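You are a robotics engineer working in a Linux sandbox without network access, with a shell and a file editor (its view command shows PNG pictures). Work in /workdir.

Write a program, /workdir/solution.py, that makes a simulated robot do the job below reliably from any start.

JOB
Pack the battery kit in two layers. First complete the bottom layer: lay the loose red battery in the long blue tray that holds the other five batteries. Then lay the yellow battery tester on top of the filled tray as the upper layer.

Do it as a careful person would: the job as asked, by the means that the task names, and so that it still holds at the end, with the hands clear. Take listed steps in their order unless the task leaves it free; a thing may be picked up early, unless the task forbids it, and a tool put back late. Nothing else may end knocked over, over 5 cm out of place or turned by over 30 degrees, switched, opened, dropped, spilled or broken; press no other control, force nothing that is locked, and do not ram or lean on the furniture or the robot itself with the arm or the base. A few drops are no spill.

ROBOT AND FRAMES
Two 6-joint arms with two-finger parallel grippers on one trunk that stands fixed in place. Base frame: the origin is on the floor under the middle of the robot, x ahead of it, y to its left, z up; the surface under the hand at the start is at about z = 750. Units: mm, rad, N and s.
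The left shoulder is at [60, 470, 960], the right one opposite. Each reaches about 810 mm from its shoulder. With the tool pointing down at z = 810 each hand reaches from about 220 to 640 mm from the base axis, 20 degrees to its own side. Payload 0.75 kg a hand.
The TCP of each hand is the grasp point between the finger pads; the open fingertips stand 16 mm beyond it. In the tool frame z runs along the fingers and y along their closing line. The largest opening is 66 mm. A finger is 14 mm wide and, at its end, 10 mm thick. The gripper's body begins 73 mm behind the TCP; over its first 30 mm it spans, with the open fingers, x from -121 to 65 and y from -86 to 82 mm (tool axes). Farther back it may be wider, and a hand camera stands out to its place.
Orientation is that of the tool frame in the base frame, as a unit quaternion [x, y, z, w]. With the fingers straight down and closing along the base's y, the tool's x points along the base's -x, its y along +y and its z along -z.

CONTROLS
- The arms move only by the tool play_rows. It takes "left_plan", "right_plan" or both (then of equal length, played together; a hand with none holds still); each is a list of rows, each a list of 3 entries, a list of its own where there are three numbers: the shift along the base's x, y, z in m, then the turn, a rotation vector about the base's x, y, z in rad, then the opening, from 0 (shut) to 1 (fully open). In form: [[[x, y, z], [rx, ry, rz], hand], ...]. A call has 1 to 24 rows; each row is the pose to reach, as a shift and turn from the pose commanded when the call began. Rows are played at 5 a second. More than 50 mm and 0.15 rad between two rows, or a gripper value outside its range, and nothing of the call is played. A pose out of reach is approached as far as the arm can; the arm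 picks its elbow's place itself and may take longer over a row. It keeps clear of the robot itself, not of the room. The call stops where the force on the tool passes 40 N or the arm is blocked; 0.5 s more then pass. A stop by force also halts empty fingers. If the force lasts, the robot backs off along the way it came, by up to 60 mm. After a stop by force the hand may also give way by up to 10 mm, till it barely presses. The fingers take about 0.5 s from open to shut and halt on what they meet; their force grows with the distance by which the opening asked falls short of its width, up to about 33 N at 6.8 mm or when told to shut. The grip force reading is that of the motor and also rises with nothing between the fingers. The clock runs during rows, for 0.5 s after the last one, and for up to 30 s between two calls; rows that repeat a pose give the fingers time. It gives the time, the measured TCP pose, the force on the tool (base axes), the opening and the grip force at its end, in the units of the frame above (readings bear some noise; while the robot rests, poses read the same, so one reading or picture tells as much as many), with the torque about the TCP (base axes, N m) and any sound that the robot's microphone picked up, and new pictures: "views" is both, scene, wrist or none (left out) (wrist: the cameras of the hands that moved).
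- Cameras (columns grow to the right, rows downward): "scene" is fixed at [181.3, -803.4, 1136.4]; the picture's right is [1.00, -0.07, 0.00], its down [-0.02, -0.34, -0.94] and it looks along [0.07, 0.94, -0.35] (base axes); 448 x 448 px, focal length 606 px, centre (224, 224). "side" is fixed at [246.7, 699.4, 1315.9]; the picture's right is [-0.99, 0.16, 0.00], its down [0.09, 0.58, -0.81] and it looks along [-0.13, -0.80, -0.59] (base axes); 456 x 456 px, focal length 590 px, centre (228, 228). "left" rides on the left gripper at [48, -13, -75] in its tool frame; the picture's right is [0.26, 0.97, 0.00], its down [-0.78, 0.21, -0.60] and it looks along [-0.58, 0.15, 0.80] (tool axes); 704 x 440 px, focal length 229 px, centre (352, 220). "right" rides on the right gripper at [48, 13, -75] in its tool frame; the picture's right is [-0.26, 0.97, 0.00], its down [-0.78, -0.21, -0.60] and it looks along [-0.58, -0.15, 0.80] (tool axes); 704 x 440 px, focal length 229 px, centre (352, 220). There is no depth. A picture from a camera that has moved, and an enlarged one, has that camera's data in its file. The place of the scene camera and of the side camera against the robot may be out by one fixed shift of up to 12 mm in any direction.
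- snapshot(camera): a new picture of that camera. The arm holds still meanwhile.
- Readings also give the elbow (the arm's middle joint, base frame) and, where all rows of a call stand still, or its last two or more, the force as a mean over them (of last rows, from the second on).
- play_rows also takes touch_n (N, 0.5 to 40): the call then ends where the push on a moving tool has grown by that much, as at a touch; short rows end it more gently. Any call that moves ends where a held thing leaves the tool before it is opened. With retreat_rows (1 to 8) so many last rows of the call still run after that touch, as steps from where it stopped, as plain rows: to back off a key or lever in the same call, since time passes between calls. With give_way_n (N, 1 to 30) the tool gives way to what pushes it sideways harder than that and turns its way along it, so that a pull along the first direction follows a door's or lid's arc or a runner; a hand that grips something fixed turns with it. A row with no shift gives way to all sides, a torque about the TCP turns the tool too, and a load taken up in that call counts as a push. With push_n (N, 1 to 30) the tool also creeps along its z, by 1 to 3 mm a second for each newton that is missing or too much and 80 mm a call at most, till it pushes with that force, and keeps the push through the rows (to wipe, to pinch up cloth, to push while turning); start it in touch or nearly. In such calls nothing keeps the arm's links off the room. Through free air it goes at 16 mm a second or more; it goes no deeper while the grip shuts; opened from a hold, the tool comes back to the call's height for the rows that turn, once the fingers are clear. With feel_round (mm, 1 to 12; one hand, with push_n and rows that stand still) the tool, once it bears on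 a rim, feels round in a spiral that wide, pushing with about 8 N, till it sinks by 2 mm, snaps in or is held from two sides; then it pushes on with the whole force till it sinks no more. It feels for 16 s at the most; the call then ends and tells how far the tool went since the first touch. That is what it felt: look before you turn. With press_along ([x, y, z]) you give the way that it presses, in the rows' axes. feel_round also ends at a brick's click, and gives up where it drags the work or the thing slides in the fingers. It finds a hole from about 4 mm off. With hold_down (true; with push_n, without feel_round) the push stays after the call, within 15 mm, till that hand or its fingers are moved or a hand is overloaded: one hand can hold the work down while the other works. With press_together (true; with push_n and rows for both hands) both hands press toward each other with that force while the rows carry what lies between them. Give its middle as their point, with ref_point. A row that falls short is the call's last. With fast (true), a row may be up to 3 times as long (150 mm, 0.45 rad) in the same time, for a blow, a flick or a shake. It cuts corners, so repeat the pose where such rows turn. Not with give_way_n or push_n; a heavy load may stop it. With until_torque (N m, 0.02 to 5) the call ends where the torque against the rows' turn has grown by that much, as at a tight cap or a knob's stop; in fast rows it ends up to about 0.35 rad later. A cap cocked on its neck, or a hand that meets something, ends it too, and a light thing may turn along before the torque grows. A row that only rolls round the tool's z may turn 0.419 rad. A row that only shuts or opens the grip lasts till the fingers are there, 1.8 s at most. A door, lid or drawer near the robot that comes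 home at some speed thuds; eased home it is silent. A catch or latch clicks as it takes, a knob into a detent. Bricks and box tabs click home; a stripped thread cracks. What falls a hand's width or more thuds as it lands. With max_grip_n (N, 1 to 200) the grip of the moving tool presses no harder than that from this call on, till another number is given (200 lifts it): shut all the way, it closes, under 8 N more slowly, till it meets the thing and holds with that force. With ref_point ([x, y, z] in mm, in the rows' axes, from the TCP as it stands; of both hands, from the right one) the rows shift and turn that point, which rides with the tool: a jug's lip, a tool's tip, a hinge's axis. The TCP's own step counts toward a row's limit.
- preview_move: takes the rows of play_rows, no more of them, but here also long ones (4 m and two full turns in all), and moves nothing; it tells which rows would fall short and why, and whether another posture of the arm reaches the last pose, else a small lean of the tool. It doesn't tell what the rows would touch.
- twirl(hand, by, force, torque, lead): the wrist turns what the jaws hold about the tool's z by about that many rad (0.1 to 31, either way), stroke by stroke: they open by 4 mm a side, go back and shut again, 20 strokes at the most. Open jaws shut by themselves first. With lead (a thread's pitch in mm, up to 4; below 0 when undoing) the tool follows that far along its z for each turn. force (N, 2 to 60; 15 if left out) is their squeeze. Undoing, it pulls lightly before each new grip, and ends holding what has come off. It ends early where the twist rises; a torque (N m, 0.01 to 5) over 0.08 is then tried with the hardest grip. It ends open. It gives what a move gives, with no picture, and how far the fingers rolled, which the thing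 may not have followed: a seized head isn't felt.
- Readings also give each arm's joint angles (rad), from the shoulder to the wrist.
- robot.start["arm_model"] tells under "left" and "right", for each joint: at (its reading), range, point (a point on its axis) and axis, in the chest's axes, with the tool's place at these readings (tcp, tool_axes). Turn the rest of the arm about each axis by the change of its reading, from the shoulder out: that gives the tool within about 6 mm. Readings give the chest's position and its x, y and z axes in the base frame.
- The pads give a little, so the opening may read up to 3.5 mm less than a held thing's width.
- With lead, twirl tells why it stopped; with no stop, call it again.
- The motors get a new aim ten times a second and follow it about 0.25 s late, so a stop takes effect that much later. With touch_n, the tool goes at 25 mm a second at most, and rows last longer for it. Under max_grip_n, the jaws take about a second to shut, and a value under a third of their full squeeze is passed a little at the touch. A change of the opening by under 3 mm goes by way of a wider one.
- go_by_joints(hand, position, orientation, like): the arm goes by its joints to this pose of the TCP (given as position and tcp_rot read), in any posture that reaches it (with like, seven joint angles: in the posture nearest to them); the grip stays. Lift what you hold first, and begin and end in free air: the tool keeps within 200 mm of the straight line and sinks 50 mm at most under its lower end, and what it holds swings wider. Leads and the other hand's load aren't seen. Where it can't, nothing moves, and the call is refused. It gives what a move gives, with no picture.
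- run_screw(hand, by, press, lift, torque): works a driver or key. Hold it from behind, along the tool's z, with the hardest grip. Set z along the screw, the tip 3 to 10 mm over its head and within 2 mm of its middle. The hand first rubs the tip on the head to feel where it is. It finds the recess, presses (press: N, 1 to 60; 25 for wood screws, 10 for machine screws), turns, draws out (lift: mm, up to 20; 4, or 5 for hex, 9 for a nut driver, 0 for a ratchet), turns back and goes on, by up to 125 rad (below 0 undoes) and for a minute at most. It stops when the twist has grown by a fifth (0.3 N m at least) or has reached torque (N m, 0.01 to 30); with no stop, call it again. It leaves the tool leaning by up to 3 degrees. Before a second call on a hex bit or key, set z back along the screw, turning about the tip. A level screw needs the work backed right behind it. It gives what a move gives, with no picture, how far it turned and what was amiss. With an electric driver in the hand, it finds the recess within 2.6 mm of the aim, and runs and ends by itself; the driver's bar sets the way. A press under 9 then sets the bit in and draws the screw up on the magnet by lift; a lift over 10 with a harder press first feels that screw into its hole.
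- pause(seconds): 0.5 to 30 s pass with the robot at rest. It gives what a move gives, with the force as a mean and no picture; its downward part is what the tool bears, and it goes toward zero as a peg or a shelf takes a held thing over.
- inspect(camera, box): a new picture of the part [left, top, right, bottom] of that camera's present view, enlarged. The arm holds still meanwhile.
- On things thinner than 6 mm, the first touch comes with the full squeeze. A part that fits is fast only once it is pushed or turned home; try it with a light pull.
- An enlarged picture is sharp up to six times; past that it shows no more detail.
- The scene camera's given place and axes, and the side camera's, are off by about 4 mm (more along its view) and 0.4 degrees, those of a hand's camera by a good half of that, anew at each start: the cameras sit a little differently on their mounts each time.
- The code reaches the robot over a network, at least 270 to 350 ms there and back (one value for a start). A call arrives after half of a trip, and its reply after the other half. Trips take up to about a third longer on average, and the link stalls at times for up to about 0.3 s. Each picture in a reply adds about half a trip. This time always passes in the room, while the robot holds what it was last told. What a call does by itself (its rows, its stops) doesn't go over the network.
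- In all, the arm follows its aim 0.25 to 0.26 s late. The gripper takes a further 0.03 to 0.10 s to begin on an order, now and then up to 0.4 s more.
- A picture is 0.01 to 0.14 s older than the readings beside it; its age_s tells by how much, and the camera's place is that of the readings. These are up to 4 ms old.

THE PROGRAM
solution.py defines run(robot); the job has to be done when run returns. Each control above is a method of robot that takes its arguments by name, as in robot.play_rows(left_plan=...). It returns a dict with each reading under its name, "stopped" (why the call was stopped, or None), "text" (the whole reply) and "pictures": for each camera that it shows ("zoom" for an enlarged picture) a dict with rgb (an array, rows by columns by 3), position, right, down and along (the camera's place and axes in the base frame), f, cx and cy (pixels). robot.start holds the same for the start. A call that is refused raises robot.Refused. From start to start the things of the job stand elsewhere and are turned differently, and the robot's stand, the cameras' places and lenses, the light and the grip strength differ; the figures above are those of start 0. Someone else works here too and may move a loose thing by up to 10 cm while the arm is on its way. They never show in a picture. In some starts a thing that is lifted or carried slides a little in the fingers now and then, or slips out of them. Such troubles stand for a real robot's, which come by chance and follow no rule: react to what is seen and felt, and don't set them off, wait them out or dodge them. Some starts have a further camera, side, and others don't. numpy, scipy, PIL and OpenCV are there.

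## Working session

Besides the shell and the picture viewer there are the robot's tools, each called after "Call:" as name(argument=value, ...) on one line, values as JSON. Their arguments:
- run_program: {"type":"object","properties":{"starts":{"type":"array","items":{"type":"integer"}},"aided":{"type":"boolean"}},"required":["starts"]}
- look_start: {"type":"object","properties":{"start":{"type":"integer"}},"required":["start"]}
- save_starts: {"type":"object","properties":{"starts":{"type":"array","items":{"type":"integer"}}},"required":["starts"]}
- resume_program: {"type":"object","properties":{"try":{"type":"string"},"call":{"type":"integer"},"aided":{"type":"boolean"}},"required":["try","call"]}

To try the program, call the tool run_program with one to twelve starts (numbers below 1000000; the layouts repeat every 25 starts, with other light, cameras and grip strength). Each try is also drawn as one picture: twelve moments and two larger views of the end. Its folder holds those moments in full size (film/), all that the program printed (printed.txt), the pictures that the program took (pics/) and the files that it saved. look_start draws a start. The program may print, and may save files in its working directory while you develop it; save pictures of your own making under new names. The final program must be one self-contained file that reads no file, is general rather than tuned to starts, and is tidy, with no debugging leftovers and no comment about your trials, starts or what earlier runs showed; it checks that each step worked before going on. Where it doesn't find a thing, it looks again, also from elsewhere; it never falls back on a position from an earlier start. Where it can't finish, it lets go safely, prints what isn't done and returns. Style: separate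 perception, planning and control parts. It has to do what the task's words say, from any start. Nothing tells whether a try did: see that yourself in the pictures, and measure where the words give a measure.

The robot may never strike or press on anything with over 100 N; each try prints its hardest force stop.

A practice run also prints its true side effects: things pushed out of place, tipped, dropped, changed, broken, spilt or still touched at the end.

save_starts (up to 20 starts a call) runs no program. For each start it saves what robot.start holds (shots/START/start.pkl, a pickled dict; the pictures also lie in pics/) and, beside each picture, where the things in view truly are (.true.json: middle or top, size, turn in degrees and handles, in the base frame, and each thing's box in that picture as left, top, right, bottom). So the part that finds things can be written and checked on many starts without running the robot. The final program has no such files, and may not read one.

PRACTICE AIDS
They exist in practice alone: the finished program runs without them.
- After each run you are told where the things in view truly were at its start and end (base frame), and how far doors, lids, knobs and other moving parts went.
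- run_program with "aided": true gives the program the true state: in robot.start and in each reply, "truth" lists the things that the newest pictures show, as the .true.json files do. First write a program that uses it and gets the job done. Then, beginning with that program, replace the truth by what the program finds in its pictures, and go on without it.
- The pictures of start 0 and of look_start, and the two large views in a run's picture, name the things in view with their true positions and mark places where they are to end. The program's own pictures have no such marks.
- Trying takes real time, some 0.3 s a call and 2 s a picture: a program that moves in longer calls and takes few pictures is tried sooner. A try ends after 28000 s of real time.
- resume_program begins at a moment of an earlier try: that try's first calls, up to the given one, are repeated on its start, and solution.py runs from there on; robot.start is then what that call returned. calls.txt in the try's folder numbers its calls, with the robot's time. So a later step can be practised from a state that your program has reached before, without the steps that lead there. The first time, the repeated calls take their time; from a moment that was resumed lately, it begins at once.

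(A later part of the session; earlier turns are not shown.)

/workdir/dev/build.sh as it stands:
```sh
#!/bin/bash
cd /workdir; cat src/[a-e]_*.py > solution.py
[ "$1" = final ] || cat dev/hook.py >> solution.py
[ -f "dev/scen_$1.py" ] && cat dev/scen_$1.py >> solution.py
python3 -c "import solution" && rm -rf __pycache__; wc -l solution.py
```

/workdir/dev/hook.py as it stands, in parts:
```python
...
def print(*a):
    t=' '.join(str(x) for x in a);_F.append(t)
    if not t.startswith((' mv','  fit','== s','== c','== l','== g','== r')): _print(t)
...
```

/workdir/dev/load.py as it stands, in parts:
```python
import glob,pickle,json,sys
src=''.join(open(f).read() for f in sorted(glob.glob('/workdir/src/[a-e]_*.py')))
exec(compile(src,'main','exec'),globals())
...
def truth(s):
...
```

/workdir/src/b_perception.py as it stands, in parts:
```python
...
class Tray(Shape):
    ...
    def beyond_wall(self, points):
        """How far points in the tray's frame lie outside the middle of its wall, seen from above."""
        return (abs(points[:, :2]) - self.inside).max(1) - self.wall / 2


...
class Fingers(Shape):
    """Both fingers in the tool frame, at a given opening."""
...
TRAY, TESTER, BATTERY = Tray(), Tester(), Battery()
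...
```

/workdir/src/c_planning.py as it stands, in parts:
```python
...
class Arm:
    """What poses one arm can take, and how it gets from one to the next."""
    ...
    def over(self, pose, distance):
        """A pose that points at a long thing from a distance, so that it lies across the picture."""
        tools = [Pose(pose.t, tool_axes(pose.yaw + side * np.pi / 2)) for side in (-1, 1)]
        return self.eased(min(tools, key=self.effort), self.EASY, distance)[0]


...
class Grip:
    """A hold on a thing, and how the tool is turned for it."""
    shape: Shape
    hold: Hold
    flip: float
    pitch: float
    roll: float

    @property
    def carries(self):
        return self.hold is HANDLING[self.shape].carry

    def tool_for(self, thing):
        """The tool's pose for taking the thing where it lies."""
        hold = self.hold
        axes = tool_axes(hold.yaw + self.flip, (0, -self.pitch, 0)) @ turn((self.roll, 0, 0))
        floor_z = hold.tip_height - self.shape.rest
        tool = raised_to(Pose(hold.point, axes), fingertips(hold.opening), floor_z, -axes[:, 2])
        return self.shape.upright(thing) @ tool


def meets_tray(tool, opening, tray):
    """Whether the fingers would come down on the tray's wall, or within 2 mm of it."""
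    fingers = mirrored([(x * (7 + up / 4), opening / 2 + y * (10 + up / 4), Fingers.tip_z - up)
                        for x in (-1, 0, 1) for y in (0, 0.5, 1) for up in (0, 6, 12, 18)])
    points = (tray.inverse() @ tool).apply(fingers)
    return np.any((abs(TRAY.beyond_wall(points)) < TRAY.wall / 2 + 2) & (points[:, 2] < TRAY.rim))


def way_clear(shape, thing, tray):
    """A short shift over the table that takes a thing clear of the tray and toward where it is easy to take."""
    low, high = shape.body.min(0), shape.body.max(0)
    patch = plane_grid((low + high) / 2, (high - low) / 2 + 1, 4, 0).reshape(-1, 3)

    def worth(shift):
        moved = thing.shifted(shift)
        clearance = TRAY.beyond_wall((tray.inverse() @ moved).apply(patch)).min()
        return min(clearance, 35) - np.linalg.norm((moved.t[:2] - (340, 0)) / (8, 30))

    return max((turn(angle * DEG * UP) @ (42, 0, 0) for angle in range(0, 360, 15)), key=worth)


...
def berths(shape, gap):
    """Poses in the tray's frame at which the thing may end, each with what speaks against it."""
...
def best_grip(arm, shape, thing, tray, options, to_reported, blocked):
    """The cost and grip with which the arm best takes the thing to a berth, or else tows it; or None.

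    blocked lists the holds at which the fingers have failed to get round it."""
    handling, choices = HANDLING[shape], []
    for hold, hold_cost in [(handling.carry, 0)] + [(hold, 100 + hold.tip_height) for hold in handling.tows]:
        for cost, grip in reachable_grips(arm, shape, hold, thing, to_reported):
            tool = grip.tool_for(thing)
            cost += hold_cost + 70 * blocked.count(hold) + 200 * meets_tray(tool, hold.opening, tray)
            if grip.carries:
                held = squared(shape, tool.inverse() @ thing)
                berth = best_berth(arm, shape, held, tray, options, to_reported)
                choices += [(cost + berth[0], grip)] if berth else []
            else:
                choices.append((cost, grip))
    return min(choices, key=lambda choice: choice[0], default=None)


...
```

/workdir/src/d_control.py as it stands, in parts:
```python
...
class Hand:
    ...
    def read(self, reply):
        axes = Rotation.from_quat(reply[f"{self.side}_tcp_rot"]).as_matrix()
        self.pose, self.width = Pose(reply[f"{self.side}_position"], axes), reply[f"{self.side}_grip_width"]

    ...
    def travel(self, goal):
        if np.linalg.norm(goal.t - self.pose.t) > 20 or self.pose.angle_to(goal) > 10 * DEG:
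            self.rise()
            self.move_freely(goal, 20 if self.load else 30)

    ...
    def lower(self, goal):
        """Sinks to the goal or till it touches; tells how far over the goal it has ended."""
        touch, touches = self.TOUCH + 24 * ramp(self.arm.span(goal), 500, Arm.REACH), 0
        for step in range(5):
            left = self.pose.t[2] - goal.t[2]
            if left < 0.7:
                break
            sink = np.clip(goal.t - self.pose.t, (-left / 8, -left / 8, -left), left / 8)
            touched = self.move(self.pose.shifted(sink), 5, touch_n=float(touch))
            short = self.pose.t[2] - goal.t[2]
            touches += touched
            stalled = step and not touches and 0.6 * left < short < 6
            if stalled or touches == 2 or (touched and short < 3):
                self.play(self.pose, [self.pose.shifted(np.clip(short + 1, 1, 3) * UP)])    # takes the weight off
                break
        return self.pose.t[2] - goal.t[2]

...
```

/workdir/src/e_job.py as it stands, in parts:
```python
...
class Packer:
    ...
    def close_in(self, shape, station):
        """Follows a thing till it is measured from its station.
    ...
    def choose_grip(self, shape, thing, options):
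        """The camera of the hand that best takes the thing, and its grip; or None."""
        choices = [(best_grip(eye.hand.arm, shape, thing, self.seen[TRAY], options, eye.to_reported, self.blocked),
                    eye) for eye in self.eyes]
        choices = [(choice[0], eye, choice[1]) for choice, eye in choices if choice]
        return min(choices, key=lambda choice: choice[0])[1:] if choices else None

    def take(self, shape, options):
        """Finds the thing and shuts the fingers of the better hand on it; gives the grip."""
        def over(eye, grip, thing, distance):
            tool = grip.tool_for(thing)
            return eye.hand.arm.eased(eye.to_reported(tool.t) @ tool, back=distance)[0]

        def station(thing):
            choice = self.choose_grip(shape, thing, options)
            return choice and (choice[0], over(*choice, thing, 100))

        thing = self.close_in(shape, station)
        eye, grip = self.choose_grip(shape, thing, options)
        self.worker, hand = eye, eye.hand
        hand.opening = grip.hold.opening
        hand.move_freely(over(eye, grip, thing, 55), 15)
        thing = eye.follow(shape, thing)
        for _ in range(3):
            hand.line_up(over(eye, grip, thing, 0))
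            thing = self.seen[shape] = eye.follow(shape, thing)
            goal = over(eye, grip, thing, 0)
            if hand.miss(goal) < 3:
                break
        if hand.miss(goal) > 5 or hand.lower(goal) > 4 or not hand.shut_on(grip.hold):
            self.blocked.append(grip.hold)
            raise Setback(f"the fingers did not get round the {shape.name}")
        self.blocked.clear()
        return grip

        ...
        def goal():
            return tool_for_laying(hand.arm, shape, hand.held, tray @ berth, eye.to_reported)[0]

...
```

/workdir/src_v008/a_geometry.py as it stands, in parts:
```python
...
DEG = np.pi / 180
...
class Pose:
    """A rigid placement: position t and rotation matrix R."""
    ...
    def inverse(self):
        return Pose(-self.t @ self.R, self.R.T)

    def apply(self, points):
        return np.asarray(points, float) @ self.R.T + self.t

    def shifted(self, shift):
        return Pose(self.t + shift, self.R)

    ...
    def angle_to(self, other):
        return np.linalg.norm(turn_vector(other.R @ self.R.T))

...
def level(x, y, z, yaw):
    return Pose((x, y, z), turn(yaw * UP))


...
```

View /workdir/pics/a.png

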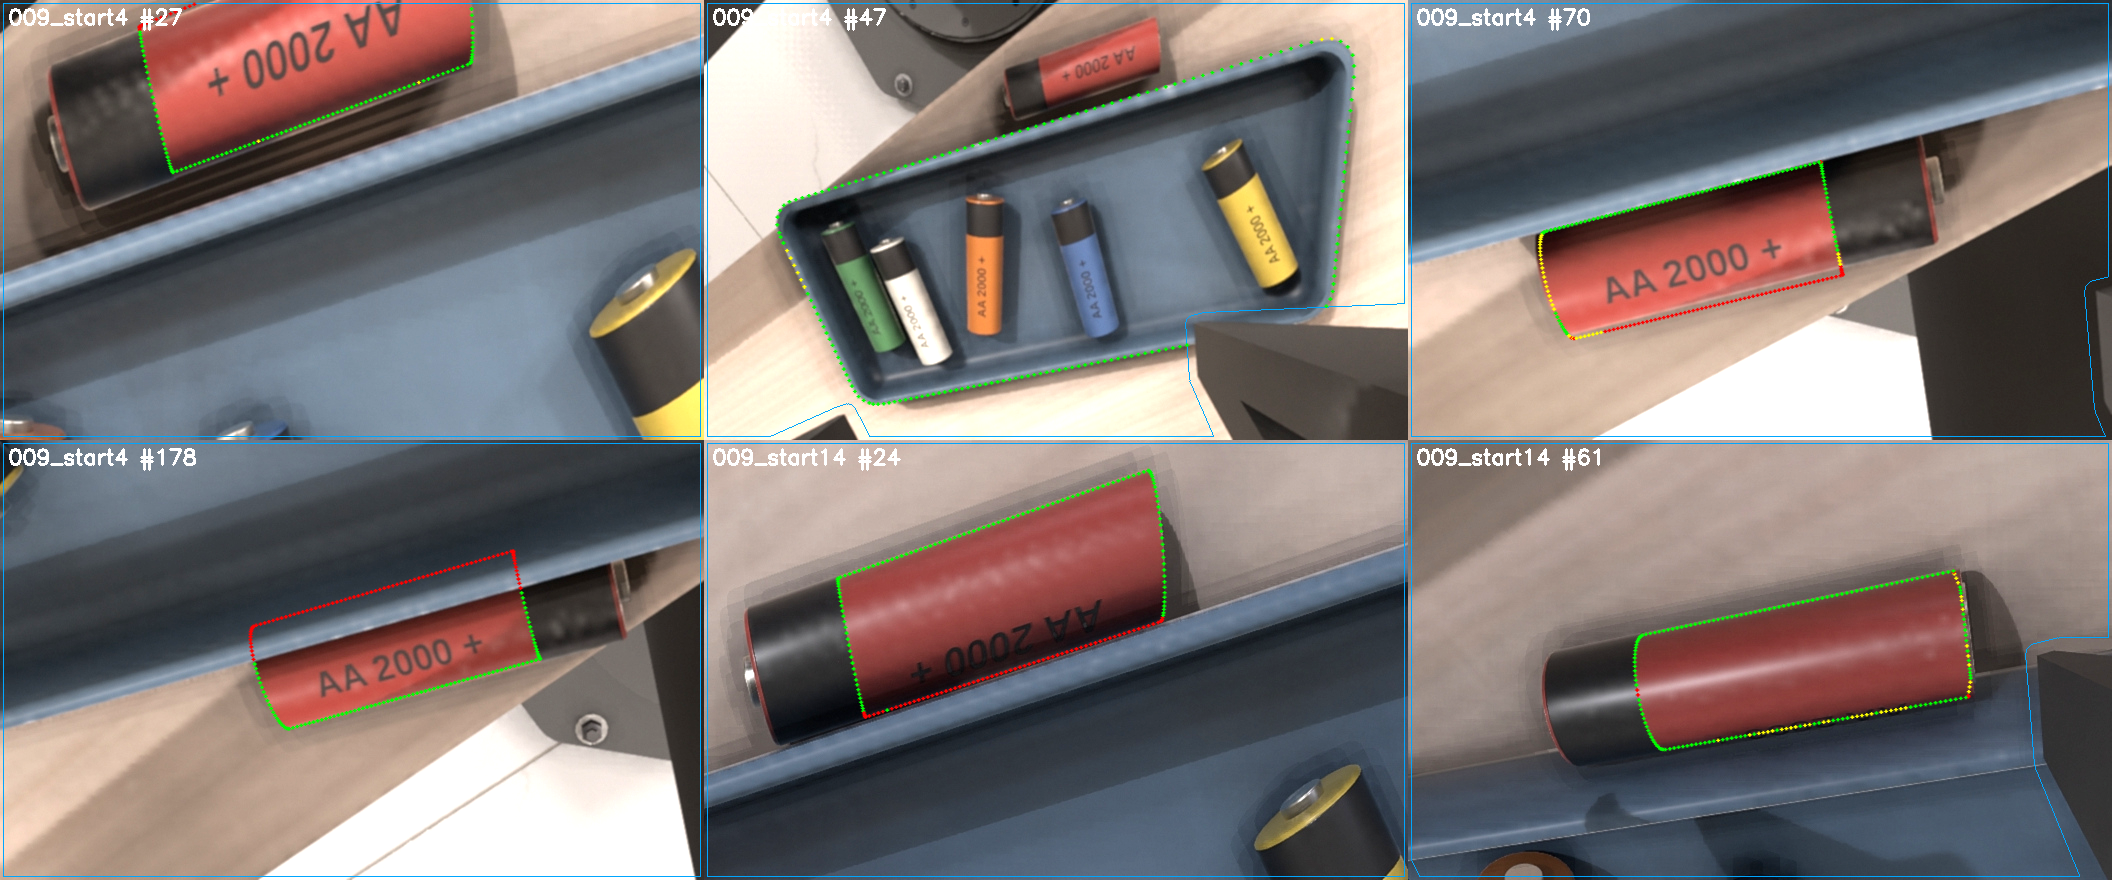

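```bash
cd /workdir && cat > dev/sub.py <<'E'
B,C,D,J=('/workdir/src/'+f for f in('b_perception.py','c_planning.py','d_control.py','e_job.py'))
def sub(f,a,b):
    s=open(f).read(); assert s.count(a)==1,(f,a,s.count(a)); open(f,'w').write(s.replace(a,b))
def between(f,a,b,new):
    s=open(f).read(); i=s.index(a); j=s.index(b,i); open(f,'w').write(s[:i]+new+s[j:])
E
cd dev && python3 - <<'E'
from sub import *
between(C,'def meets_tray','def way_clear','''def clash_with_tray(tool, opening, tray):
    """How deep the tray's wall, with 3 mm to spare, reaches into the room that the fingers need.

    That room is wider on the side from which the camera looks in."""
    room = [(x * (7 + up / 4) + max(x, 0) * up / 4, y * (opening / 2 + 10 + up / 4), Fingers.tip_z - up)
            for x in np.linspace(-1, 1, 5) for y in np.linspace(-1, 1, 21) for up in (0, 6, 12, 18)]
    points = (tray.inverse() @ tool).apply(room)
    depth = np.minimum(TRAY.wall / 2 + 3 - abs(TRAY.beyond_wall(points)), TRAY.rim - points[:, 2])
    return max(depth.max(), 0)


''')
sub(C,'200 * meets_tray(','40 * clash_with_tray(')
sub(C,'low, high = shape.body.min(0), shape.body.max(0)','low, high = shape.body[:, :2].min(0), shape.body[:, :2].max(0)')
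sub(D,'''            stalled = step and not touches and 0.6 * left < short < 6
''','''            stalled = (step and not touches and 0.6 * left < short < 6) or (step > 1 and short > 0.93 * left)
''')
between(J,'        def station(thing):','        self.worker, hand = eye','''        def station(thing):
            nonlocal choice, chosen_for
            if not (choice and thing.is_near(chosen_for, 12, 15 * DEG)):
                choice, chosen_for = self.choose_grip(shape, thing, options), thing
            return choice and (choice[0], over(*choice, thing, 100))

        choice = chosen_for = None
        thing = self.close_in(shape, station)
        eye, grip = choice
''')
sub('/workdir/src/a_geometry.py','''    @property
    def yaw''','''    def is_near(self, other, distance, angle):
        return np.linalg.norm(other.t - self.t) < distance and self.angle_to(other) < angle

    @property
    def yaw''')
sub(D,'if np.linalg.norm(goal.t - self.pose.t) > 20 or self.pose.angle_to(goal) > 10 * DEG:','if not self.pose.is_near(goal, 20, 10 * DEG):')
E
cat > t_tow.py <<'E'
from load import *
arms={h:Arm(h) for h in('left','right')};I=lambda p:Pose()
gap=level(42,0,10.7,105*DEG)
for s in (4,11,13):
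  tray=truth(s)['tray']
  for sh,hw in((BATTERY,7),(TESTER,25)):
    for yaw in (0,12,90):
      line=f'{s} {sh.name} yaw{yaw}'
      for g in (0,8,16,24):
        th=level(0,0,sh.rest,yaw*DEG);th=th.shifted((20,42.6+g-th.apply(sh.body)[:,1].min(),0));th=tray@th
        c=[(best_grip(a,sh,th,tray,berths(sh,gap),I,[]),h) for h,a in arms.items()];c=[x for x in c if x[0]]
        (cost,gr),h=min(c,key=lambda x:x[0][0]);w=way_clear(sh,th,tray)@tray.R
        line+=f' | g{g} {h[0]} c{cost:.0f} {gr.hold.point} p{gr.pitch/DEG:.0f}'+('' if gr.carries else f' ({w[0]:.0f},{w[1]:.0f})')
      print(line)
E
python3 t_tow.py; python3 t_plan.py | grep -c TOW
```

```text
4 battery yaw0 | g0 l c162 (6, 6, 0) p-8 (20,37) | g8 l c102 (6, 6, 0) p-8 (29,30) | g16 l c102 (6, -6, 0) p-8 (36,22) | g24 l c102 (6, -6, 0) p-8 (40,12)
4 battery yaw12 | g0 l c235 (6, 0, 0) p0 | g8 l c102 (6, 6, 0) p-8 (29,30) | g16 l c102 (6, 6, 0) p-8 (36,22) | g24 l c73 (6, 0, 0) p0
4 battery yaw90 | g0 l c1 (6, 0, 0) p-8 | g8 l c1 (6, 0, 0) p-8 | g16 l c1 (6, 0, 0) p-8 | g24 r c2 (6, 0, 0) p16
0Traceback (most recent call last):
  File "/workdir/dev/t_tow.py", line 12, in <module>
    (cost,gr),h=min(c,key=lambda x:x[0][0]);w=way_clear(sh,th,tray)@tray.R
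                ~~~^^^^^^^^^^^^^^^^^^^^^^^^
ValueError: min() iterable argument is empty
```

```bash
cd /workdir/dev && sed -i "s/^        (cost,gr),h=min/        if not c: line+=' | none';continue\n        (cost,gr),h=min/" t_tow.py && python3 t_tow.py
```

```text
4 battery yaw0 | g0 l c162 (6, 6, 0) p-8 (20,37) | g8 l c102 (6, 6, 0) p-8 (29,30) | g16 l c102 (6, -6, 0) p-8 (36,22) | g24 l c102 (6, -6, 0) p-8 (40,12)
4 battery yaw12 | g0 l c235 (6, 0, 0) p0 | g8 l c102 (6, 6, 0) p-8 (29,30) | g16 l c102 (6, 6, 0) p-8 (36,22) | g24 l c73 (6, 0, 0) p0
4 battery yaw90 | g0 l c1 (6, 0, 0) p-8 | g8 l c1 (6, 0, 0) p-8 | g16 l c1 (6, 0, 0) p-8 | g24 r c2 (6, 0, 0) p16
4 tester yaw0 | g0 l c122 (26, 0, 24) p15 (20,37) | none | none | none
4 tester yaw12 | none | none | none | none
4 tester yaw90 | g0 l c106 (-42, 0, 14) p0 (20,37) | g8 l c106 (-42, 0, 14) p0 (29,30) | g16 l c106 (-42, 0, 14) p-5 (36,22) | g24 l c106 (-42, 0, 14) p-10 (40,12)
11 battery yaw0 | g0 r c104 (6, 6, 0) p8 (-25,34) | g8 r c102 (6, 6, 0) p0 (-33,26) | g16 r c102 (6, 6, 0) p8 (-38,17) | g24 r c57 (6, 0, 0) p0
11 battery yaw12 | g0 r c161 (6, 6, 0) p8 (-25,34) | g8 r c103 (6, 6, 0) p-8 (-33,26) | g16 r c102 (6, 6, 0) p8 (-38,17) | g24 r c1 (6, 0, 0) p8
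11 battery yaw90 | g0 r c0 (6, 0, 0) p8 | g8 r c0 (6, 0, 0) p8 | g16 r c0 (6, 0, 0) p8 | g24 r c1 (6, 0, 0) p8
11 tester yaw0 | g0 r c121 (26, 0, 24) p0 (-25,34) | g8 r c121 (26, 0, 24) p5 (-33,26) | g16 r c121 (26, 0, 24) p5 (-38,17) | g24 r c17 (0, 0, 14) p10
11 tester yaw12 | g0 r c121 (26, 0, 24) p5 (-25,34) | g8 r c106 (42, 0, 14) p5 (-33,26) | g16 r c2 (0, 0, 14) p15 | g24 l c2 (0, 0, 14) p25
11 tester yaw90 | g0 r c1 (0, 0, 14) p15 | g8 r c1 (0, 0, 14) p15 | g16 r c1 (0, 0, 14) p15 | g24 r c1 (0, 0, 14) p20
13 battery yaw0 | g0 r c102 (6, 6, 0) p8 (18,38) | g8 r c102 (6, 6, 0) p0 (28,32) | g16 r c102 (6, -6, 0) p0 (35,23) | g24 l c31 (6, 0, 0) p0
13 battery yaw12 | g0 l c159 (6, 6, 0) p8 (18,38) | g8 r c101 (6, 6, 0) p0 (28,32) | g16 l c101 (24, 0, 0) p8 (35,23) | g24 r c1 (6, 0, 0) p-8
13 battery yaw90 | g0 r c0 (6, 0, 0) p0 | g8 r c0 (6, 0, 0) p0 | g16 r c0 (6, 0, 0) p0 | g24 r c0 (6, 0, 0) p0
13 tester yaw0 | g0 r c121 (26, 0, 24) p0 (18,38) | g8 r c121 (26, 0, 24) p0 (28,32) | g16 r c121 (26, 0, 24) p0 (35,23) | g24 r c16 (0, 0, 14) p0
13 tester yaw12 | g0 l c121 (26, 0, 24) p5 (18,38) | g8 l c106 (42, 0, 14) p0 (28,32) | g16 r c0 (0, 0, 14) p0 | g24 r c0 (0, 0, 14) p0
13 tester yaw90 | g0 r c0 (0, 0, 14) p0 | g8 r c0 (0, 0, 14) p0 | g16 r c0 (0, 0, 14) p0 | g24 r c0 (0, 0, 14) p0
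```

```bash
cd /workdir && dev/build.sh beside
```

```text
1356 solution.py
```

Call:
run_program(starts=[11,14,13])

```text
start 11: the program ran to its end; ended at 2137 s after 1088 calls; force stops 0; side effects: cell red on the floor; cell red was dropped, not set down; picture: runs/010_start11/film.png
truly, at the start (base frame, mm): rechargeable battery middle [410.0, -255.0, 757.0], turned -120.0 degrees; battery tray top [353.0, -30.0, 753.0], turned -81.0 degrees; battery tester middle [311.0, 209.0, 763.0], turned 1.0 degrees; battery tray middle [353.0, -30.0, 760.0], turned -81.0 degrees; rechargeable battery middle [363.0, -102.0, 761.0], turned -57.0 degrees; rechargeable battery middle [348.0, -43.0, 761.0], turned -75.0 degrees; battery tester button middle [312.0, 167.0, 778.0], slid to -0.0 (shut 0.0, open 2.0); rechargeable battery middle [346.0, 49.0, 761.0], turned -79.0 degrees; rechargeable battery middle [339.0, 30.0, 761.0], turned -77.0 degrees; rechargeable battery middle [352.0, -3.0, 761.0], turned -98.0 degrees; red game controller right stick middle [621.0, -231.0, 801.0], turned to 0.0 degrees (shut -22.0, open 22.0); red game controller direction pad middle [619.0, -179.0, 794.0], slid to -0.0 (shut 0.0, open 2.0); red game controller middle [607.0, -205.0, 771.0], turned -90.0 degrees; sponge middle [568.0, -375.0, 766.0]; red game controller left stick middle [643.0, -153.0, 796.0], turned to 0.0 degrees (shut -22.0, open 22.0); marker pen middle [575.0, -40.0, 759.0], turned -102.0 degrees
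truly, at the end (base frame, mm): rechargeable battery middle [261.0, -57.0, 7.0], turned 74.0 degrees; battery tray top [353.0, -30.0, 753.0], turned -81.0 degrees; battery tester middle [311.0, 209.0, 763.0], turned 1.0 degrees; battery tray middle [353.0, -30.0, 760.0], turned -81.0 degrees; battery tester button middle [312.0, 167.0, 778.0], slid to -0.0 (shut 0.0, open 2.0); sponge middle [568.0, -375.0, 766.0]; rechargeable battery middle [363.0, -102.0, 761.0], turned -57.0 degrees; usb stick middle [548.0, 230.0, 754.0], turned -74.0 degrees; rechargeable battery middle [346.0, 49.0, 761.0], turned -79.0 degrees; mug middle [610.0, -505.0, 797.0], turned -150.0 degrees; red game controller right stick middle [621.0, -231.0, 801.0], turned to 0.0 degrees (shut -22.0, open 22.0); rechargeable battery middle [348.0, -43.0, 761.0], turned -75.0 degrees; rechargeable battery middle [339.0, 30.0, 761.0], turned -77.0 degrees; red game controller middle [607.0, -205.0, 771.0], turned -90.0 degrees; red game controller direction pad middle [619.0, -179.0, 794.0], slid to -0.0 (shut 0.0, open 2.0); print button middle [682.0, -396.0, 803.0], slid to -0.0 (shut 0.0, open 2.0)
truly, parts that move: battery tester button slides from 0 (shut) to 2 (open) mm: -0 at the start, -0 to -0 on the way, -0 at the end; red game controller right stick turns from -22 (shut) to 22 (open) degrees: 0 at the start, 0 to 0 on the way, 0 at the end; red game controller direction pad slides from 0 (shut) to 2 (open) mm: -0 at the start, -0 to -0 on the way, -0 at the end; red game controller left stick turns from -22 (shut) to 22 (open) degrees: 0 at the start, 0 to 0 on the way, 0 at the end; print button slides from 0 (shut) to 2 (open) mm: -0 at the start, -0 to -0 on the way, -0 at the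 end; clone button slides from 0 (shut) to 2 (open) mm: -0 at the start, -0 to -0 on the way, -0 at the end; duplicator power switch turns from -9 (shut) to 9 (open) degrees: -9 at the start, -9 to -9 on the way, -9 at the end; red game controller button 3 slides from 0 (shut) to 2 (open) mm: -0 at the start, -0 to -0 on the way, -0 at the end
== packed battery False [37.2 49.5  5.9] 0 [0. 0.]
The battery is drawn clear first.
   !! 63  ['heard: thud, thud']
== tow ->  62.8
Starting over: the battery is not seen anywhere within reach.
Starting over: the battery is not seen anywhere within reach.
Starting over: the battery is not seen anywhere within reach.
Starting over: the battery is not seen anywhere within reach.
Starting over: the battery is not seen anywhere within reach.
Starting over: the battery is not seen anywhere within reach.
Starting over: the battery is not seen anywhere within reach.
Starting over: the battery is not seen anywhere within reach.
Starting over: the battery is not seen anywhere within reach.
Starting over: the battery is not seen anywhere within reach.
Starting over: the battery is not seen anywhere within reach.
Starting over: the battery is not seen anywhere within reach.
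Starting over: the battery is not seen anywhere within reach.
Not done: the red battery is not in the tray; the tester is not on top of the tray.

start 14: the program ran to its end; ended at 1755 s after 733 calls; force stops 0; side effects: cell tester on the floor; picture: runs/010_start14/film.png
truly, at the start (base frame, mm): rechargeable battery middle [389.0, -226.0, 757.0], turned 177.0 degrees; battery tray top [322.0, -37.0, 753.0], turned 75.0 degrees; battery tester middle [268.0, 266.0, 763.0], turned 111.0 degrees; battery tray middle [322.0, -37.0, 760.0], turned 75.0 degrees; rechargeable battery middle [310.0, -97.0, 761.0], turned 79.0 degrees; rechargeable battery middle [295.0, -112.0, 761.0], turned 77.0 degrees; rechargeable battery middle [312.0, -62.0, 761.0], turned 58.0 degrees; rechargeable battery middle [332.0, -27.0, 761.0], turned 81.0 degrees; red game controller direction pad middle [569.0, -179.0, 794.0], slid to -0.0 (shut 0.0, open 2.0); red game controller right stick middle [571.0, -231.0, 801.0], turned to 0.0 degrees (shut -22.0, open 22.0); rechargeable battery middle [343.0, 33.0, 761.0], turned 99.0 degrees; red game controller left stick middle [593.0, -153.0, 796.0], turned to 0.0 degrees (shut -22.0, open 22.0); red game controller middle [557.0, -205.0, 771.0], turned -90.0 degrees; marker pen middle [525.0, -40.0, 759.0], turned -102.0 degrees; clone button middle [610.0, -100.0, 811.0], slid to -0.0 (shut 0.0, open 2.0); battery tester button middle [307.0, 281.0, 778.0], slid to -0.0 (shut 0.0, open 2.0)
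truly, at the end (base frame, mm): rechargeable battery middle [332.0, 7.0, 761.0], turned 84.0 degrees; battery tray top [322.0, -37.0, 753.0], turned 75.0 degrees; battery tray middle [322.0, -37.0, 760.0], turned 75.0 degrees; sponge middle [518.0, -375.0, 766.0]; usb stick middle [498.0, 230.0, 754.0], turned -74.0 degrees; rechargeable battery middle [295.0, -112.0, 761.0], turned 77.0 degrees; rechargeable battery middle [310.0, -97.0, 761.0], turned 79.0 degrees; mug middle [560.0, -505.0, 797.0], turned -150.0 degrees; red game controller right stick middle [571.0, -231.0, 801.0], turned to 0.0 degrees (shut -22.0, open 22.0); print button middle [632.0, -396.0, 803.0], slid to -0.0 (shut 0.0, open 2.0); rechargeable battery middle [312.0, -62.0, 761.0], turned 58.0 degrees; red game controller middle [557.0, -205.0, 771.0], turned -90.0 degrees; red game controller direction pad middle [569.0, -179.0, 794.0], slid to -0.0 (shut 0.0, open 2.0); lid middle [620.0, -605.0, 960.0], turned -90.0 degrees; battery charger middle [590.0, 230.0, 763.0], turned -96.0 degrees; rechargeable battery middle [342.0, 39.0, 761.0], turned 88.0 degrees
truly, parts that move: red game controller direction pad slides from 0 (shut) to 2 (open) mm: -0 at the start, -0 to -0 on the way, -0 at the end; red game controller right stick turns from -22 (shut) to 22 (open) degrees: 0 at the start, 0 to 0 on the way, 0 at the end; red game controller left stick turns from -22 (shut) to 22 (open) degrees: 0 at the start, 0 to 0 on the way, 0 at the end; clone button slides from 0 (shut) to 2 (open) mm: -0 at the start, -0 to -0 on the way, -0 at the end; battery tester button slides from 0 (shut) to 2 (open) mm: -0 at the start, -0 to -0 on the way, -0 at the end; print button slides from 0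 (shut) to 2 (open) mm: -0 at the start, -0 to -0 on the way, -0 at the end; red game controller button 3 slides from 0 (shut) to 2 (open) mm: -0 at the start, -0 to -0 on the way, -0 at the end; red game controller button 2 slides from 0 (shut) to 2 (open) mm: -0 at the start, -0 to -0 on the way, -0 at the end
The battery is drawn clear first.
== tow ->  61.4
== packed battery False [68.4 91.   5.8] -178 [ 0. -0.]
== packed battery True [44.8  1.5 10.9] -81 [-0.9 -0. ]
== packed tester False [-25.1  71.4   0.6] 179 [ 0.  -0.1]
The tester is drawn clear first.
   !! 165  ["right hand out of reach, approached as far as the arm can: row 6 (row 6: the arm would meet the robot's body; short by 6.0 mm and 0.0 rad)"]
== tow ->  62.1
The tester is drawn clear first.
   !! 194  ['heard: thud, click, click']
== tow ->  62.3
Starting over: the tester is not seen anywhere within reach.
Starting over: the tester is not seen anywhere within reach.
Starting over: the tester is not seen anywhere within reach.
Starting over: the tester is not seen anywhere within reach.
Starting over: the tester is not seen anywhere within reach.
Starting over: the tester is not seen anywhere within reach.
Starting over: the tester is not seen anywhere within reach.
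Starting over: the tester is not seen anywhere within reach.
Starting over: the tester is not seen anywhere within reach.
Starting over: the tester is not seen anywhere within reach.
Starting over: the tester is not seen anywhere within reach.
Starting over: the tester is not seen anywhere within reach.
Not done: the tester is not on top of the tray.

start 13: the program ran to its end; ended at 743 s after 351 calls; force stops 0; side effects: none; picture: runs/010_start13/film.png
truly, at the start (base frame, mm): rechargeable battery middle [480.0, -195.0, 757.0], turned 66.0 degrees; battery tray top [382.0, -87.0, 753.0], turned 86.0 degrees; battery tester middle [416.0, 183.0, 763.0], turned 132.0 degrees; battery tray middle [382.0, -87.0, 760.0], turned 86.0 degrees; battery tester button middle [447.0, 211.0, 778.0], slid to -0.0 (shut 0.0, open 2.0); rechargeable battery middle [389.0, -14.0, 761.0], turned 110.0 degrees; usb stick middle [548.0, 230.0, 754.0], turned -74.0 degrees; rechargeable battery middle [390.0, -76.0, 761.0], turned 92.0 degrees; solid state drive middle [600.0, 85.0, 753.0], turned -104.0 degrees; sponge middle [568.0, -375.0, 766.0]; red game controller right stick middle [621.0, -231.0, 801.0], turned to 0.0 degrees (shut -22.0, open 22.0); rechargeable battery middle [370.0, -165.0, 761.0], turned 88.0 degrees; rechargeable battery middle [377.0, -114.0, 761.0], turned 69.0 degrees; marker pen middle [575.0, -40.0, 759.0], turned -102.0 degrees; rechargeable battery middle [381.0, -148.0, 761.0], turned 90.0 degrees; red game controller button 2 middle [641.0, -268.0, 789.0], slid to -0.0 (shut 0.0, open 2.0)
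truly, at the end (base frame, mm): rechargeable battery middle [383.0, -53.0, 761.0], turned 98.0 degrees; battery tray top [382.0, -87.0, 753.0], turned 86.0 degrees; battery tester middle [384.0, -88.0, 780.0], turned -5.0 degrees; battery tray middle [382.0, -87.0, 760.0], turned 86.0 degrees; rechargeable battery middle [370.0, -166.0, 761.0], turned 88.0 degrees; battery tester button middle [380.0, -130.0, 795.0], slid to -0.0 (shut 0.0, open 2.0); rechargeable battery middle [382.0, -148.0, 761.0], turned 90.0 degrees; sponge middle [568.0, -375.0, 766.0]; rechargeable battery middle [377.0, -114.0, 761.0], turned 69.0 degrees; usb stick middle [548.0, 230.0, 754.0], turned -74.0 degrees; rechargeable battery middle [391.0, -85.0, 761.0], turned 100.0 degrees; red game controller right stick middle [621.0, -231.0, 801.0], turned to 0.0 degrees (shut -22.0, open 22.0); mug middle [610.0, -505.0, 797.0], turned -150.0 degrees; red game controller button 2 middle [641.0, -268.0, 789.0], slid to -0.0 (shut 0.0, open 2.0); red game controller button 4 middle [641.0, -246.0, 789.0], slid to -0.0 (shut 0.0, open 2.0); red game controller direction pad middle [619.0, -179.0, 794.0], slid to -0.0 (shut 0.0, open 2.0)
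truly, parts that move: battery tester button slides from 0 (shut) to 2 (open) mm: -0 at the start, -0 to -0 on the way, -0 at the end; red game controller right stick turns from -22 (shut) to 22 (open) degrees: 0 at the start, 0 to 0 on the way, 0 at the end; red game controller button 2 slides from 0 (shut) to 2 (open) mm: -0 at the start, -0 to -0 on the way, -0 at the end; red game controller button 4 slides from 0 (shut) to 2 (open) mm: -0 at the start, -0 to -0 on the way, -0 at the end; red game controller direction pad slides from 0 (shut) to 2 (open) mm: -0 at the start, -0 to -0 on the way, -0 at the end; red game controller button 1 slides from 0 (shut) to 2 (open) mm: -0 at the start, -0 to -0 on the way, -0 at the end; print button slides from 0 (shut) to 2 (open) mm: -0 at the start, -0 to -0 on the way, -0 at the end; red game controller button 3 slides from 0 (shut) to 2 (open) mm: -0 at the start, -0 to -0 on the way, -0 at the end
== packed battery False [-102.1 -107.     4.6] 69 [ 0. -0.]
The battery is drawn clear first.
== tow ->  62.5
== packed battery True [34.7 -0.2 10.1] 102 [ 0.6 -0. ]
Starting over: the tester is no longer seen where it was.
== packed tester False [23.3 71.9 -0.2] -180 [-0.3  0.4]
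The tester is drawn clear first.
== tow ->  62.0
== packed tester True [-0.9 -2.  17.3] 179 [0.2 0. ]
The kit is packed.
```

```bash
cd /workdir && f(){ sed 's/ w \[.*//; s/rot \[[^]]*\]//; s/  */ /g; s/ dz.*//' | cut -c1-150; }; for r in 010_start11 010_start14 010_start13; do echo "#### $r"; grep -B7 -A9 'drawn clear' runs/$r/log.txt | grep -v 'fit#.*tray\|survey' | f; done
```

```text
#### 010_start11
 mv c56 t99.2 r [288.2 1.6 798.7] err [-1.6 -2.6 -1.2] F [-6.3, -14.1, 2.9] w 61.3 
 mv c57 t101.2 r [288.2 1.6 797.5] err [0.6 1.1 0.5] F [-7.1, -15.6, 1.8] w 61.3 
 fit#49 c58 battery z4.2 sup 0.85 lk 0.6 vis 1.00 str 0.2 t [297.3 -3. 757. ] yaw 100.3 tilt [-0. 0.]
 mv c59 t105.2 r [288.7 1.6 767.7] err [1.4 2.1 3. ] F [0.5, 3.4, 5.1] w 61.3 T
 mv c60 t107.2 r [289.7 3.3 767.7] err [ 0.3 -0.4 -0.3] F [0.3, 3.7, 5.1] w 61.3 T
== lower -> -0.3 61.3
== shut_on -> 49.5
The battery is drawn clear first.
 mv c62 t111.8 r [260.3 -27. 783.8] err [ -0.6 -7.9 -17.3] F [6.5, 15.3, -7.1] w 49.5 
== lower -> -0.5 49.5
 !! 63 ['heard: thud, thud']
 mv c64 t116.9 r [259.6 -34.9 872.3] err [ 0.3 3. -3.3] F [0.0, 0.3, -8.8] w 62.8 
== tow -> 62.8
 mv c65 t119.5 r [350.9 -27.3 885. ] err [-1.2 4.9 16.7] F [-11.9, -17.9, -3.1] w 62.8 
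== gap [-40. 0. 10.7] 95
#### 010_start14
 mv c62 t118.5 l [264.3 -3.8 820.7] err [ 0.8 -2.3 5.7] F [2.1, -5.1, 5.5] w 62.1 
 fit#49 c63 battery z4.6 sup 0.98 lk 0.6 vis 1.00 str 0.7 t [259.8 6.3 757.1] yaw -104.1 tilt [0. 0.]
 mv c64 t121.8 l [264.2 -0.9 798.6] err [ 0.6 0.4 -0.2] F [0.6, -4.0, 4.7] w 62.1 
 fit#50 c65 battery z3.9 sup 0.99 lk 0.6 vis 1.00 str 0.4 t [259. 6.7 757.1] yaw -104.2 tilt [0. 0.]
 mv c66 t125.7 l [263.3 -0.5 766.6] err [1.3 0.5 0.7] F [2.1, -4.5, 9.6] w 61.7 T
== lower -> 0.7 61.7
== shut_on -> 49.1
The battery is drawn clear first.
 mv c68 t130.5 l [263.9 41.2 783.7] err [ -4.6 3.4 -15.8] F [6.4, -18.1, -5.3] w 49.1 
 mv c69 t132.5 l [259.3 44.6 766.9] err [0.2 0.8 0.9] F [5.6, -16.0, -5.1] w 49.1 T
 mv c70 t134.6 l [259.4 45.3 766.9] err [0.9 0.8 1. ] F [5.4, -15.6, -4.5] w 49.1 T
== lower -> 1.0 49.1
 mv c73 t140.6 l [260.9 47.2 872.4] err [ 0.9 0.7 -6.7] F [-0.5, 1.8, -9.1] w 61.4 
== tow -> 61.4
 mv c74 t143.0 l [313.4 -22.4 884.1] err [ 0.2 -3.8 17.4] F [-4.4, 9.0, 1.3] w 61.4 
== gap [40. 0. 10.7] 100
--
 fit#87 c159 tester z2.0 sup 1.00 lk 1.0 vis 1.00 str 0.3 t [245.8 -41.8 750. ] yaw -103.9 tilt [-0. -0.]
 mv c160 t303.6 r [240.2 -64.6 811.8] err [-1.8 0.5 0.3] F [1.5, 4.1, 5.5] w 61.9 
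 mv c161 t305.6 r [240.2 -64.6 811.8] err [-0.8 -0.7 -0.1] F [-0.6, 1.0, 5.3] w 61.9 
 fit#88 c162 tester z1.8 sup 0.98 lk 1.0 vis 1.00 str 0.3 t [245.9 -41.9 750. ] yaw -103.9 tilt [-0. -0.]
 mv c163 t309.4 r [240.3 -64.7 786.8] err [ 0.2 0.5 -0.1] F [0.7, 3.5, 4.7] w 61.9 T
== lower -> -0.1 61.9
== shut_on -> 49.3
The tester is drawn clear first.
 !! 165 ["right hand out of reach, approached as far as the arm can: row 6 (row 6: the arm would meet the robot's body; short by 6.0 mm and 0.0 rad)"]
 mv c165 t313.1 r [219.8 -27.7 803. ] err [ 8.5 -16.8 -10.2] F [-6.0, -18.5, 1.3] w 49.3 
 mv c166 t315.3 r [228.3 -44.5 786.2] err [-0.2 0.6 2.8] F [-1.8, -6.3, 4.0] w 49.3 T
 mv c167 t317.3 r [228.3 -44.2 786.2] err [0. 0.5 0.3] F [-1.4, -5.7, 3.4] w 49.3 T
== lower -> 0.3 49.3
 mv c169 t322.0 r [229.6 -43.3 872. ] err [ -2.2 -5.2 -18.1] F [-0.5, -2.7, -7.5] w 62.1 
== tow -> 62.1
 mv c170 t324.1 l [ 290. 380. 1000.] err [-2.5 0.4 3.9] F [4.5, -1.1, 6.1] w 66.2 
 mv c172 t330.2 r [322.1 -39.6 885. ] err [-1.2 5.7 15.7] F [-10.4, -16.8, -1.8] w 62.1 
--
 mv c184 t350.1 r [249.7 17.9 827.4] err [0.8 3.2 3.9] F [3.2, 4.7, 5.8] w 62.2 
 fit#94 c185 tester z2.1 sup 0.99 lk 1.0 vis 0.55 str 0.2 t [237.1 -21.8 750. ] yaw -103.5 tilt [-0. -0.]
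 mv c186 t353.6 r [247.7 18.9 799.6] err [-0.1 -0.9 -0.8] F [3.3, 5.3, 4.7] w 62.2 
 fit#95 c187 tester z1.7 sup 0.99 lk 1.0 vis 0.55 str 0.3 t [236.9 -21.9 750. ] yaw -103.5 tilt [-0. -0.]
 mv c188 t357.4 r [247.5 18.7 772.5] err [-0.8 -0.5 -0.5] F [-0.4, -1.8, 4.1] w 62.2 T
== lower -> -0.5 62.2
== shut_on -> 50.5
The tester is drawn clear first.
 mv c190 t362.1 r [235.6 58.7 788.4] err [-0.6 -2.3 -4.7] F [-7.6, -24.5, 0.5] w 50.5 
 mv c191 t364.6 r [235. 56.4 771.6] err [0. 0.5 3.1] F [-1.3, -3.7, 2.8] w 50.5 T
 mv c192 t366.6 r [235. 56.5 771.6] err [0. 0.5 0.2] F [-0.6, -2.3, 4.1] w 50.5 T
== lower -> 0.2 50.5
 !! 194 ['heard: thud, click, click']
 mv c194 t371.5 r [235.1 57.5 872.6] err [ -2.3 -4.2 -24.9] F [-1.7, -3.6, -8.7] w 62.3 
== tow -> 62.3
 mv c195 t376.4 r [319.9 -36.6 885. ] err [0.9 6.3 7.5] F [8.6, 16.0, -3.5] w 62.3 
#### 010_start13
 mv c170 t379.0 r [332.4 -69.2 799.5] err [-0.6 -0.4 -3.1] F [4.6, 5.9, 4.5] w 62.0 
 fit#187 c171 battery z4.0 sup 0.99 lk 0.6 vis 1.00 str 0.4 t [339.5 -64. 757.1] yaw -95.0 tilt [ 0. -0.]
 mv c172 t382.5 r [333.3 -69.3 772.2] err [0.3 1.1 4. ] F [2.9, 3.5, 5.8] w 62.0 T
 mv c173 t384.6 r [333.3 -68.7 772.2] err [0.3 0.4 0.9] F [2.4, 4.1, 6.2] w 62.0 T
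 mv c174 t386.6 r [333.5 -68.4 772.2] err [-0.3 0. 0.1] F [2.4, 2.7, 5.0] w 62.0 T
== lower -> 0.1 62.0
== shut_on -> 49.3
The battery is drawn clear first.
 mv c176 t391.8 r [303.6 -39.6 788.6] err [-0.3 -4.2 -4.5] F [-8.9, -16.5, 1.8] w 49.3 
 mv c177 t394.2 r [303.3 -43.8 771.8] err [0.1 0.7 1.9] F [-4.3, -9.2, 4.9] w 49.3 T
 mv c178 t396.2 r [303.3 -43.3 771.8] err [0.2 1.2 1. ] F [-2.0, -3.4, 4.2] w 49.3 T
 mv c179 t398.2 r [303.4 -42.2 771.8] err [ 0.1 -0.2 0.5] F [-1.9, -4.7, 7.3] w 49.3 T
== lower -> 0.5 49.3
 mv c181 t403.1 r [303.5 -40.8 872. ] err [ -3. -6.1 -24.9] F [-0.1, -1.5, -9.3] w 62.5 
== tow -> 62.5
 mv c182 t405.8 r [ 383.8 -103.1 885. ] err [1. 6. 4.] F [8.3, 9.8, -4.6] w 62.5 
--
 mv c299 t643.1 r [321.1 -97. 848.7] err [-0. 4.4 3.9] F [1.7, 3.6, 5.2] w 62.1 
 fit#304 c300 tester z1.9 sup 0.89 lk 1.0 vis 1.00 str 0.8 t [318.4 -72.1 749.9] yaw -94.3 tilt [-0. 0.]
 mv c301 t646.5 r [316.9 -98. 818. ] err [ 0.5 -0.6 0.2] F [1.9, 3.1, 6.4] w 62.1 
 fit#305 c302 tester z1.7 sup 0.97 lk 1.0 vis 1.00 str 0.4 t [318.8 -71.6 750. ] yaw -94.6 tilt [0.1 0. ]
 mv c303 t650.1 r [317.1 -97.3 793. ] err [ 0.6 -1. 0.3] F [2.5, 2.3, 4.8] w 62.1 T
== lower -> 0.3 62.1
== shut_on -> 49.1
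The tester is drawn clear first.
 mv c305 t654.8 r [287.8 -68.7 809.9] err [-2.2 -5.3 -6.7] F [-8.0, -13.1, 0.1] w 48.8 
 mv c306 t657.2 r [285.6 -74. 793.1] err [0.5 2.5 4.7] F [-3.2, -6.6, 3.6] w 48.8 T
 mv c307 t659.2 r [285.6 -72.1 793.1] err [1. 1.6 1.3] F [-0.1, -1.4, 5.3] w 48.8 T
 mv c308 t661.3 r [286.4 -70.7 793.1] err [0.6 0.5 0.6] F [-0.1, -1.8, 7.4] w 49.5 T
== lower -> 0.6 49.5
 mv c310 t665.9 r [286. -70. 873.3] err [ -3.2 -5.5 -21.4] F [-1.1, -0.6, -10.1] w 62.0 
== tow -> 62.0
 mv c311 t668.0 l [ 290. 380. 1000.] err [-3.4 1.2 3.3] F [5.4, -0.4, 5.5] w 65.7 
 mv c313 t673.8 r [386.3 -85.3 885. ] err [ 0.8 6. 17.6] F [-12.8, -16.0, -1.4] w 62.0 
```

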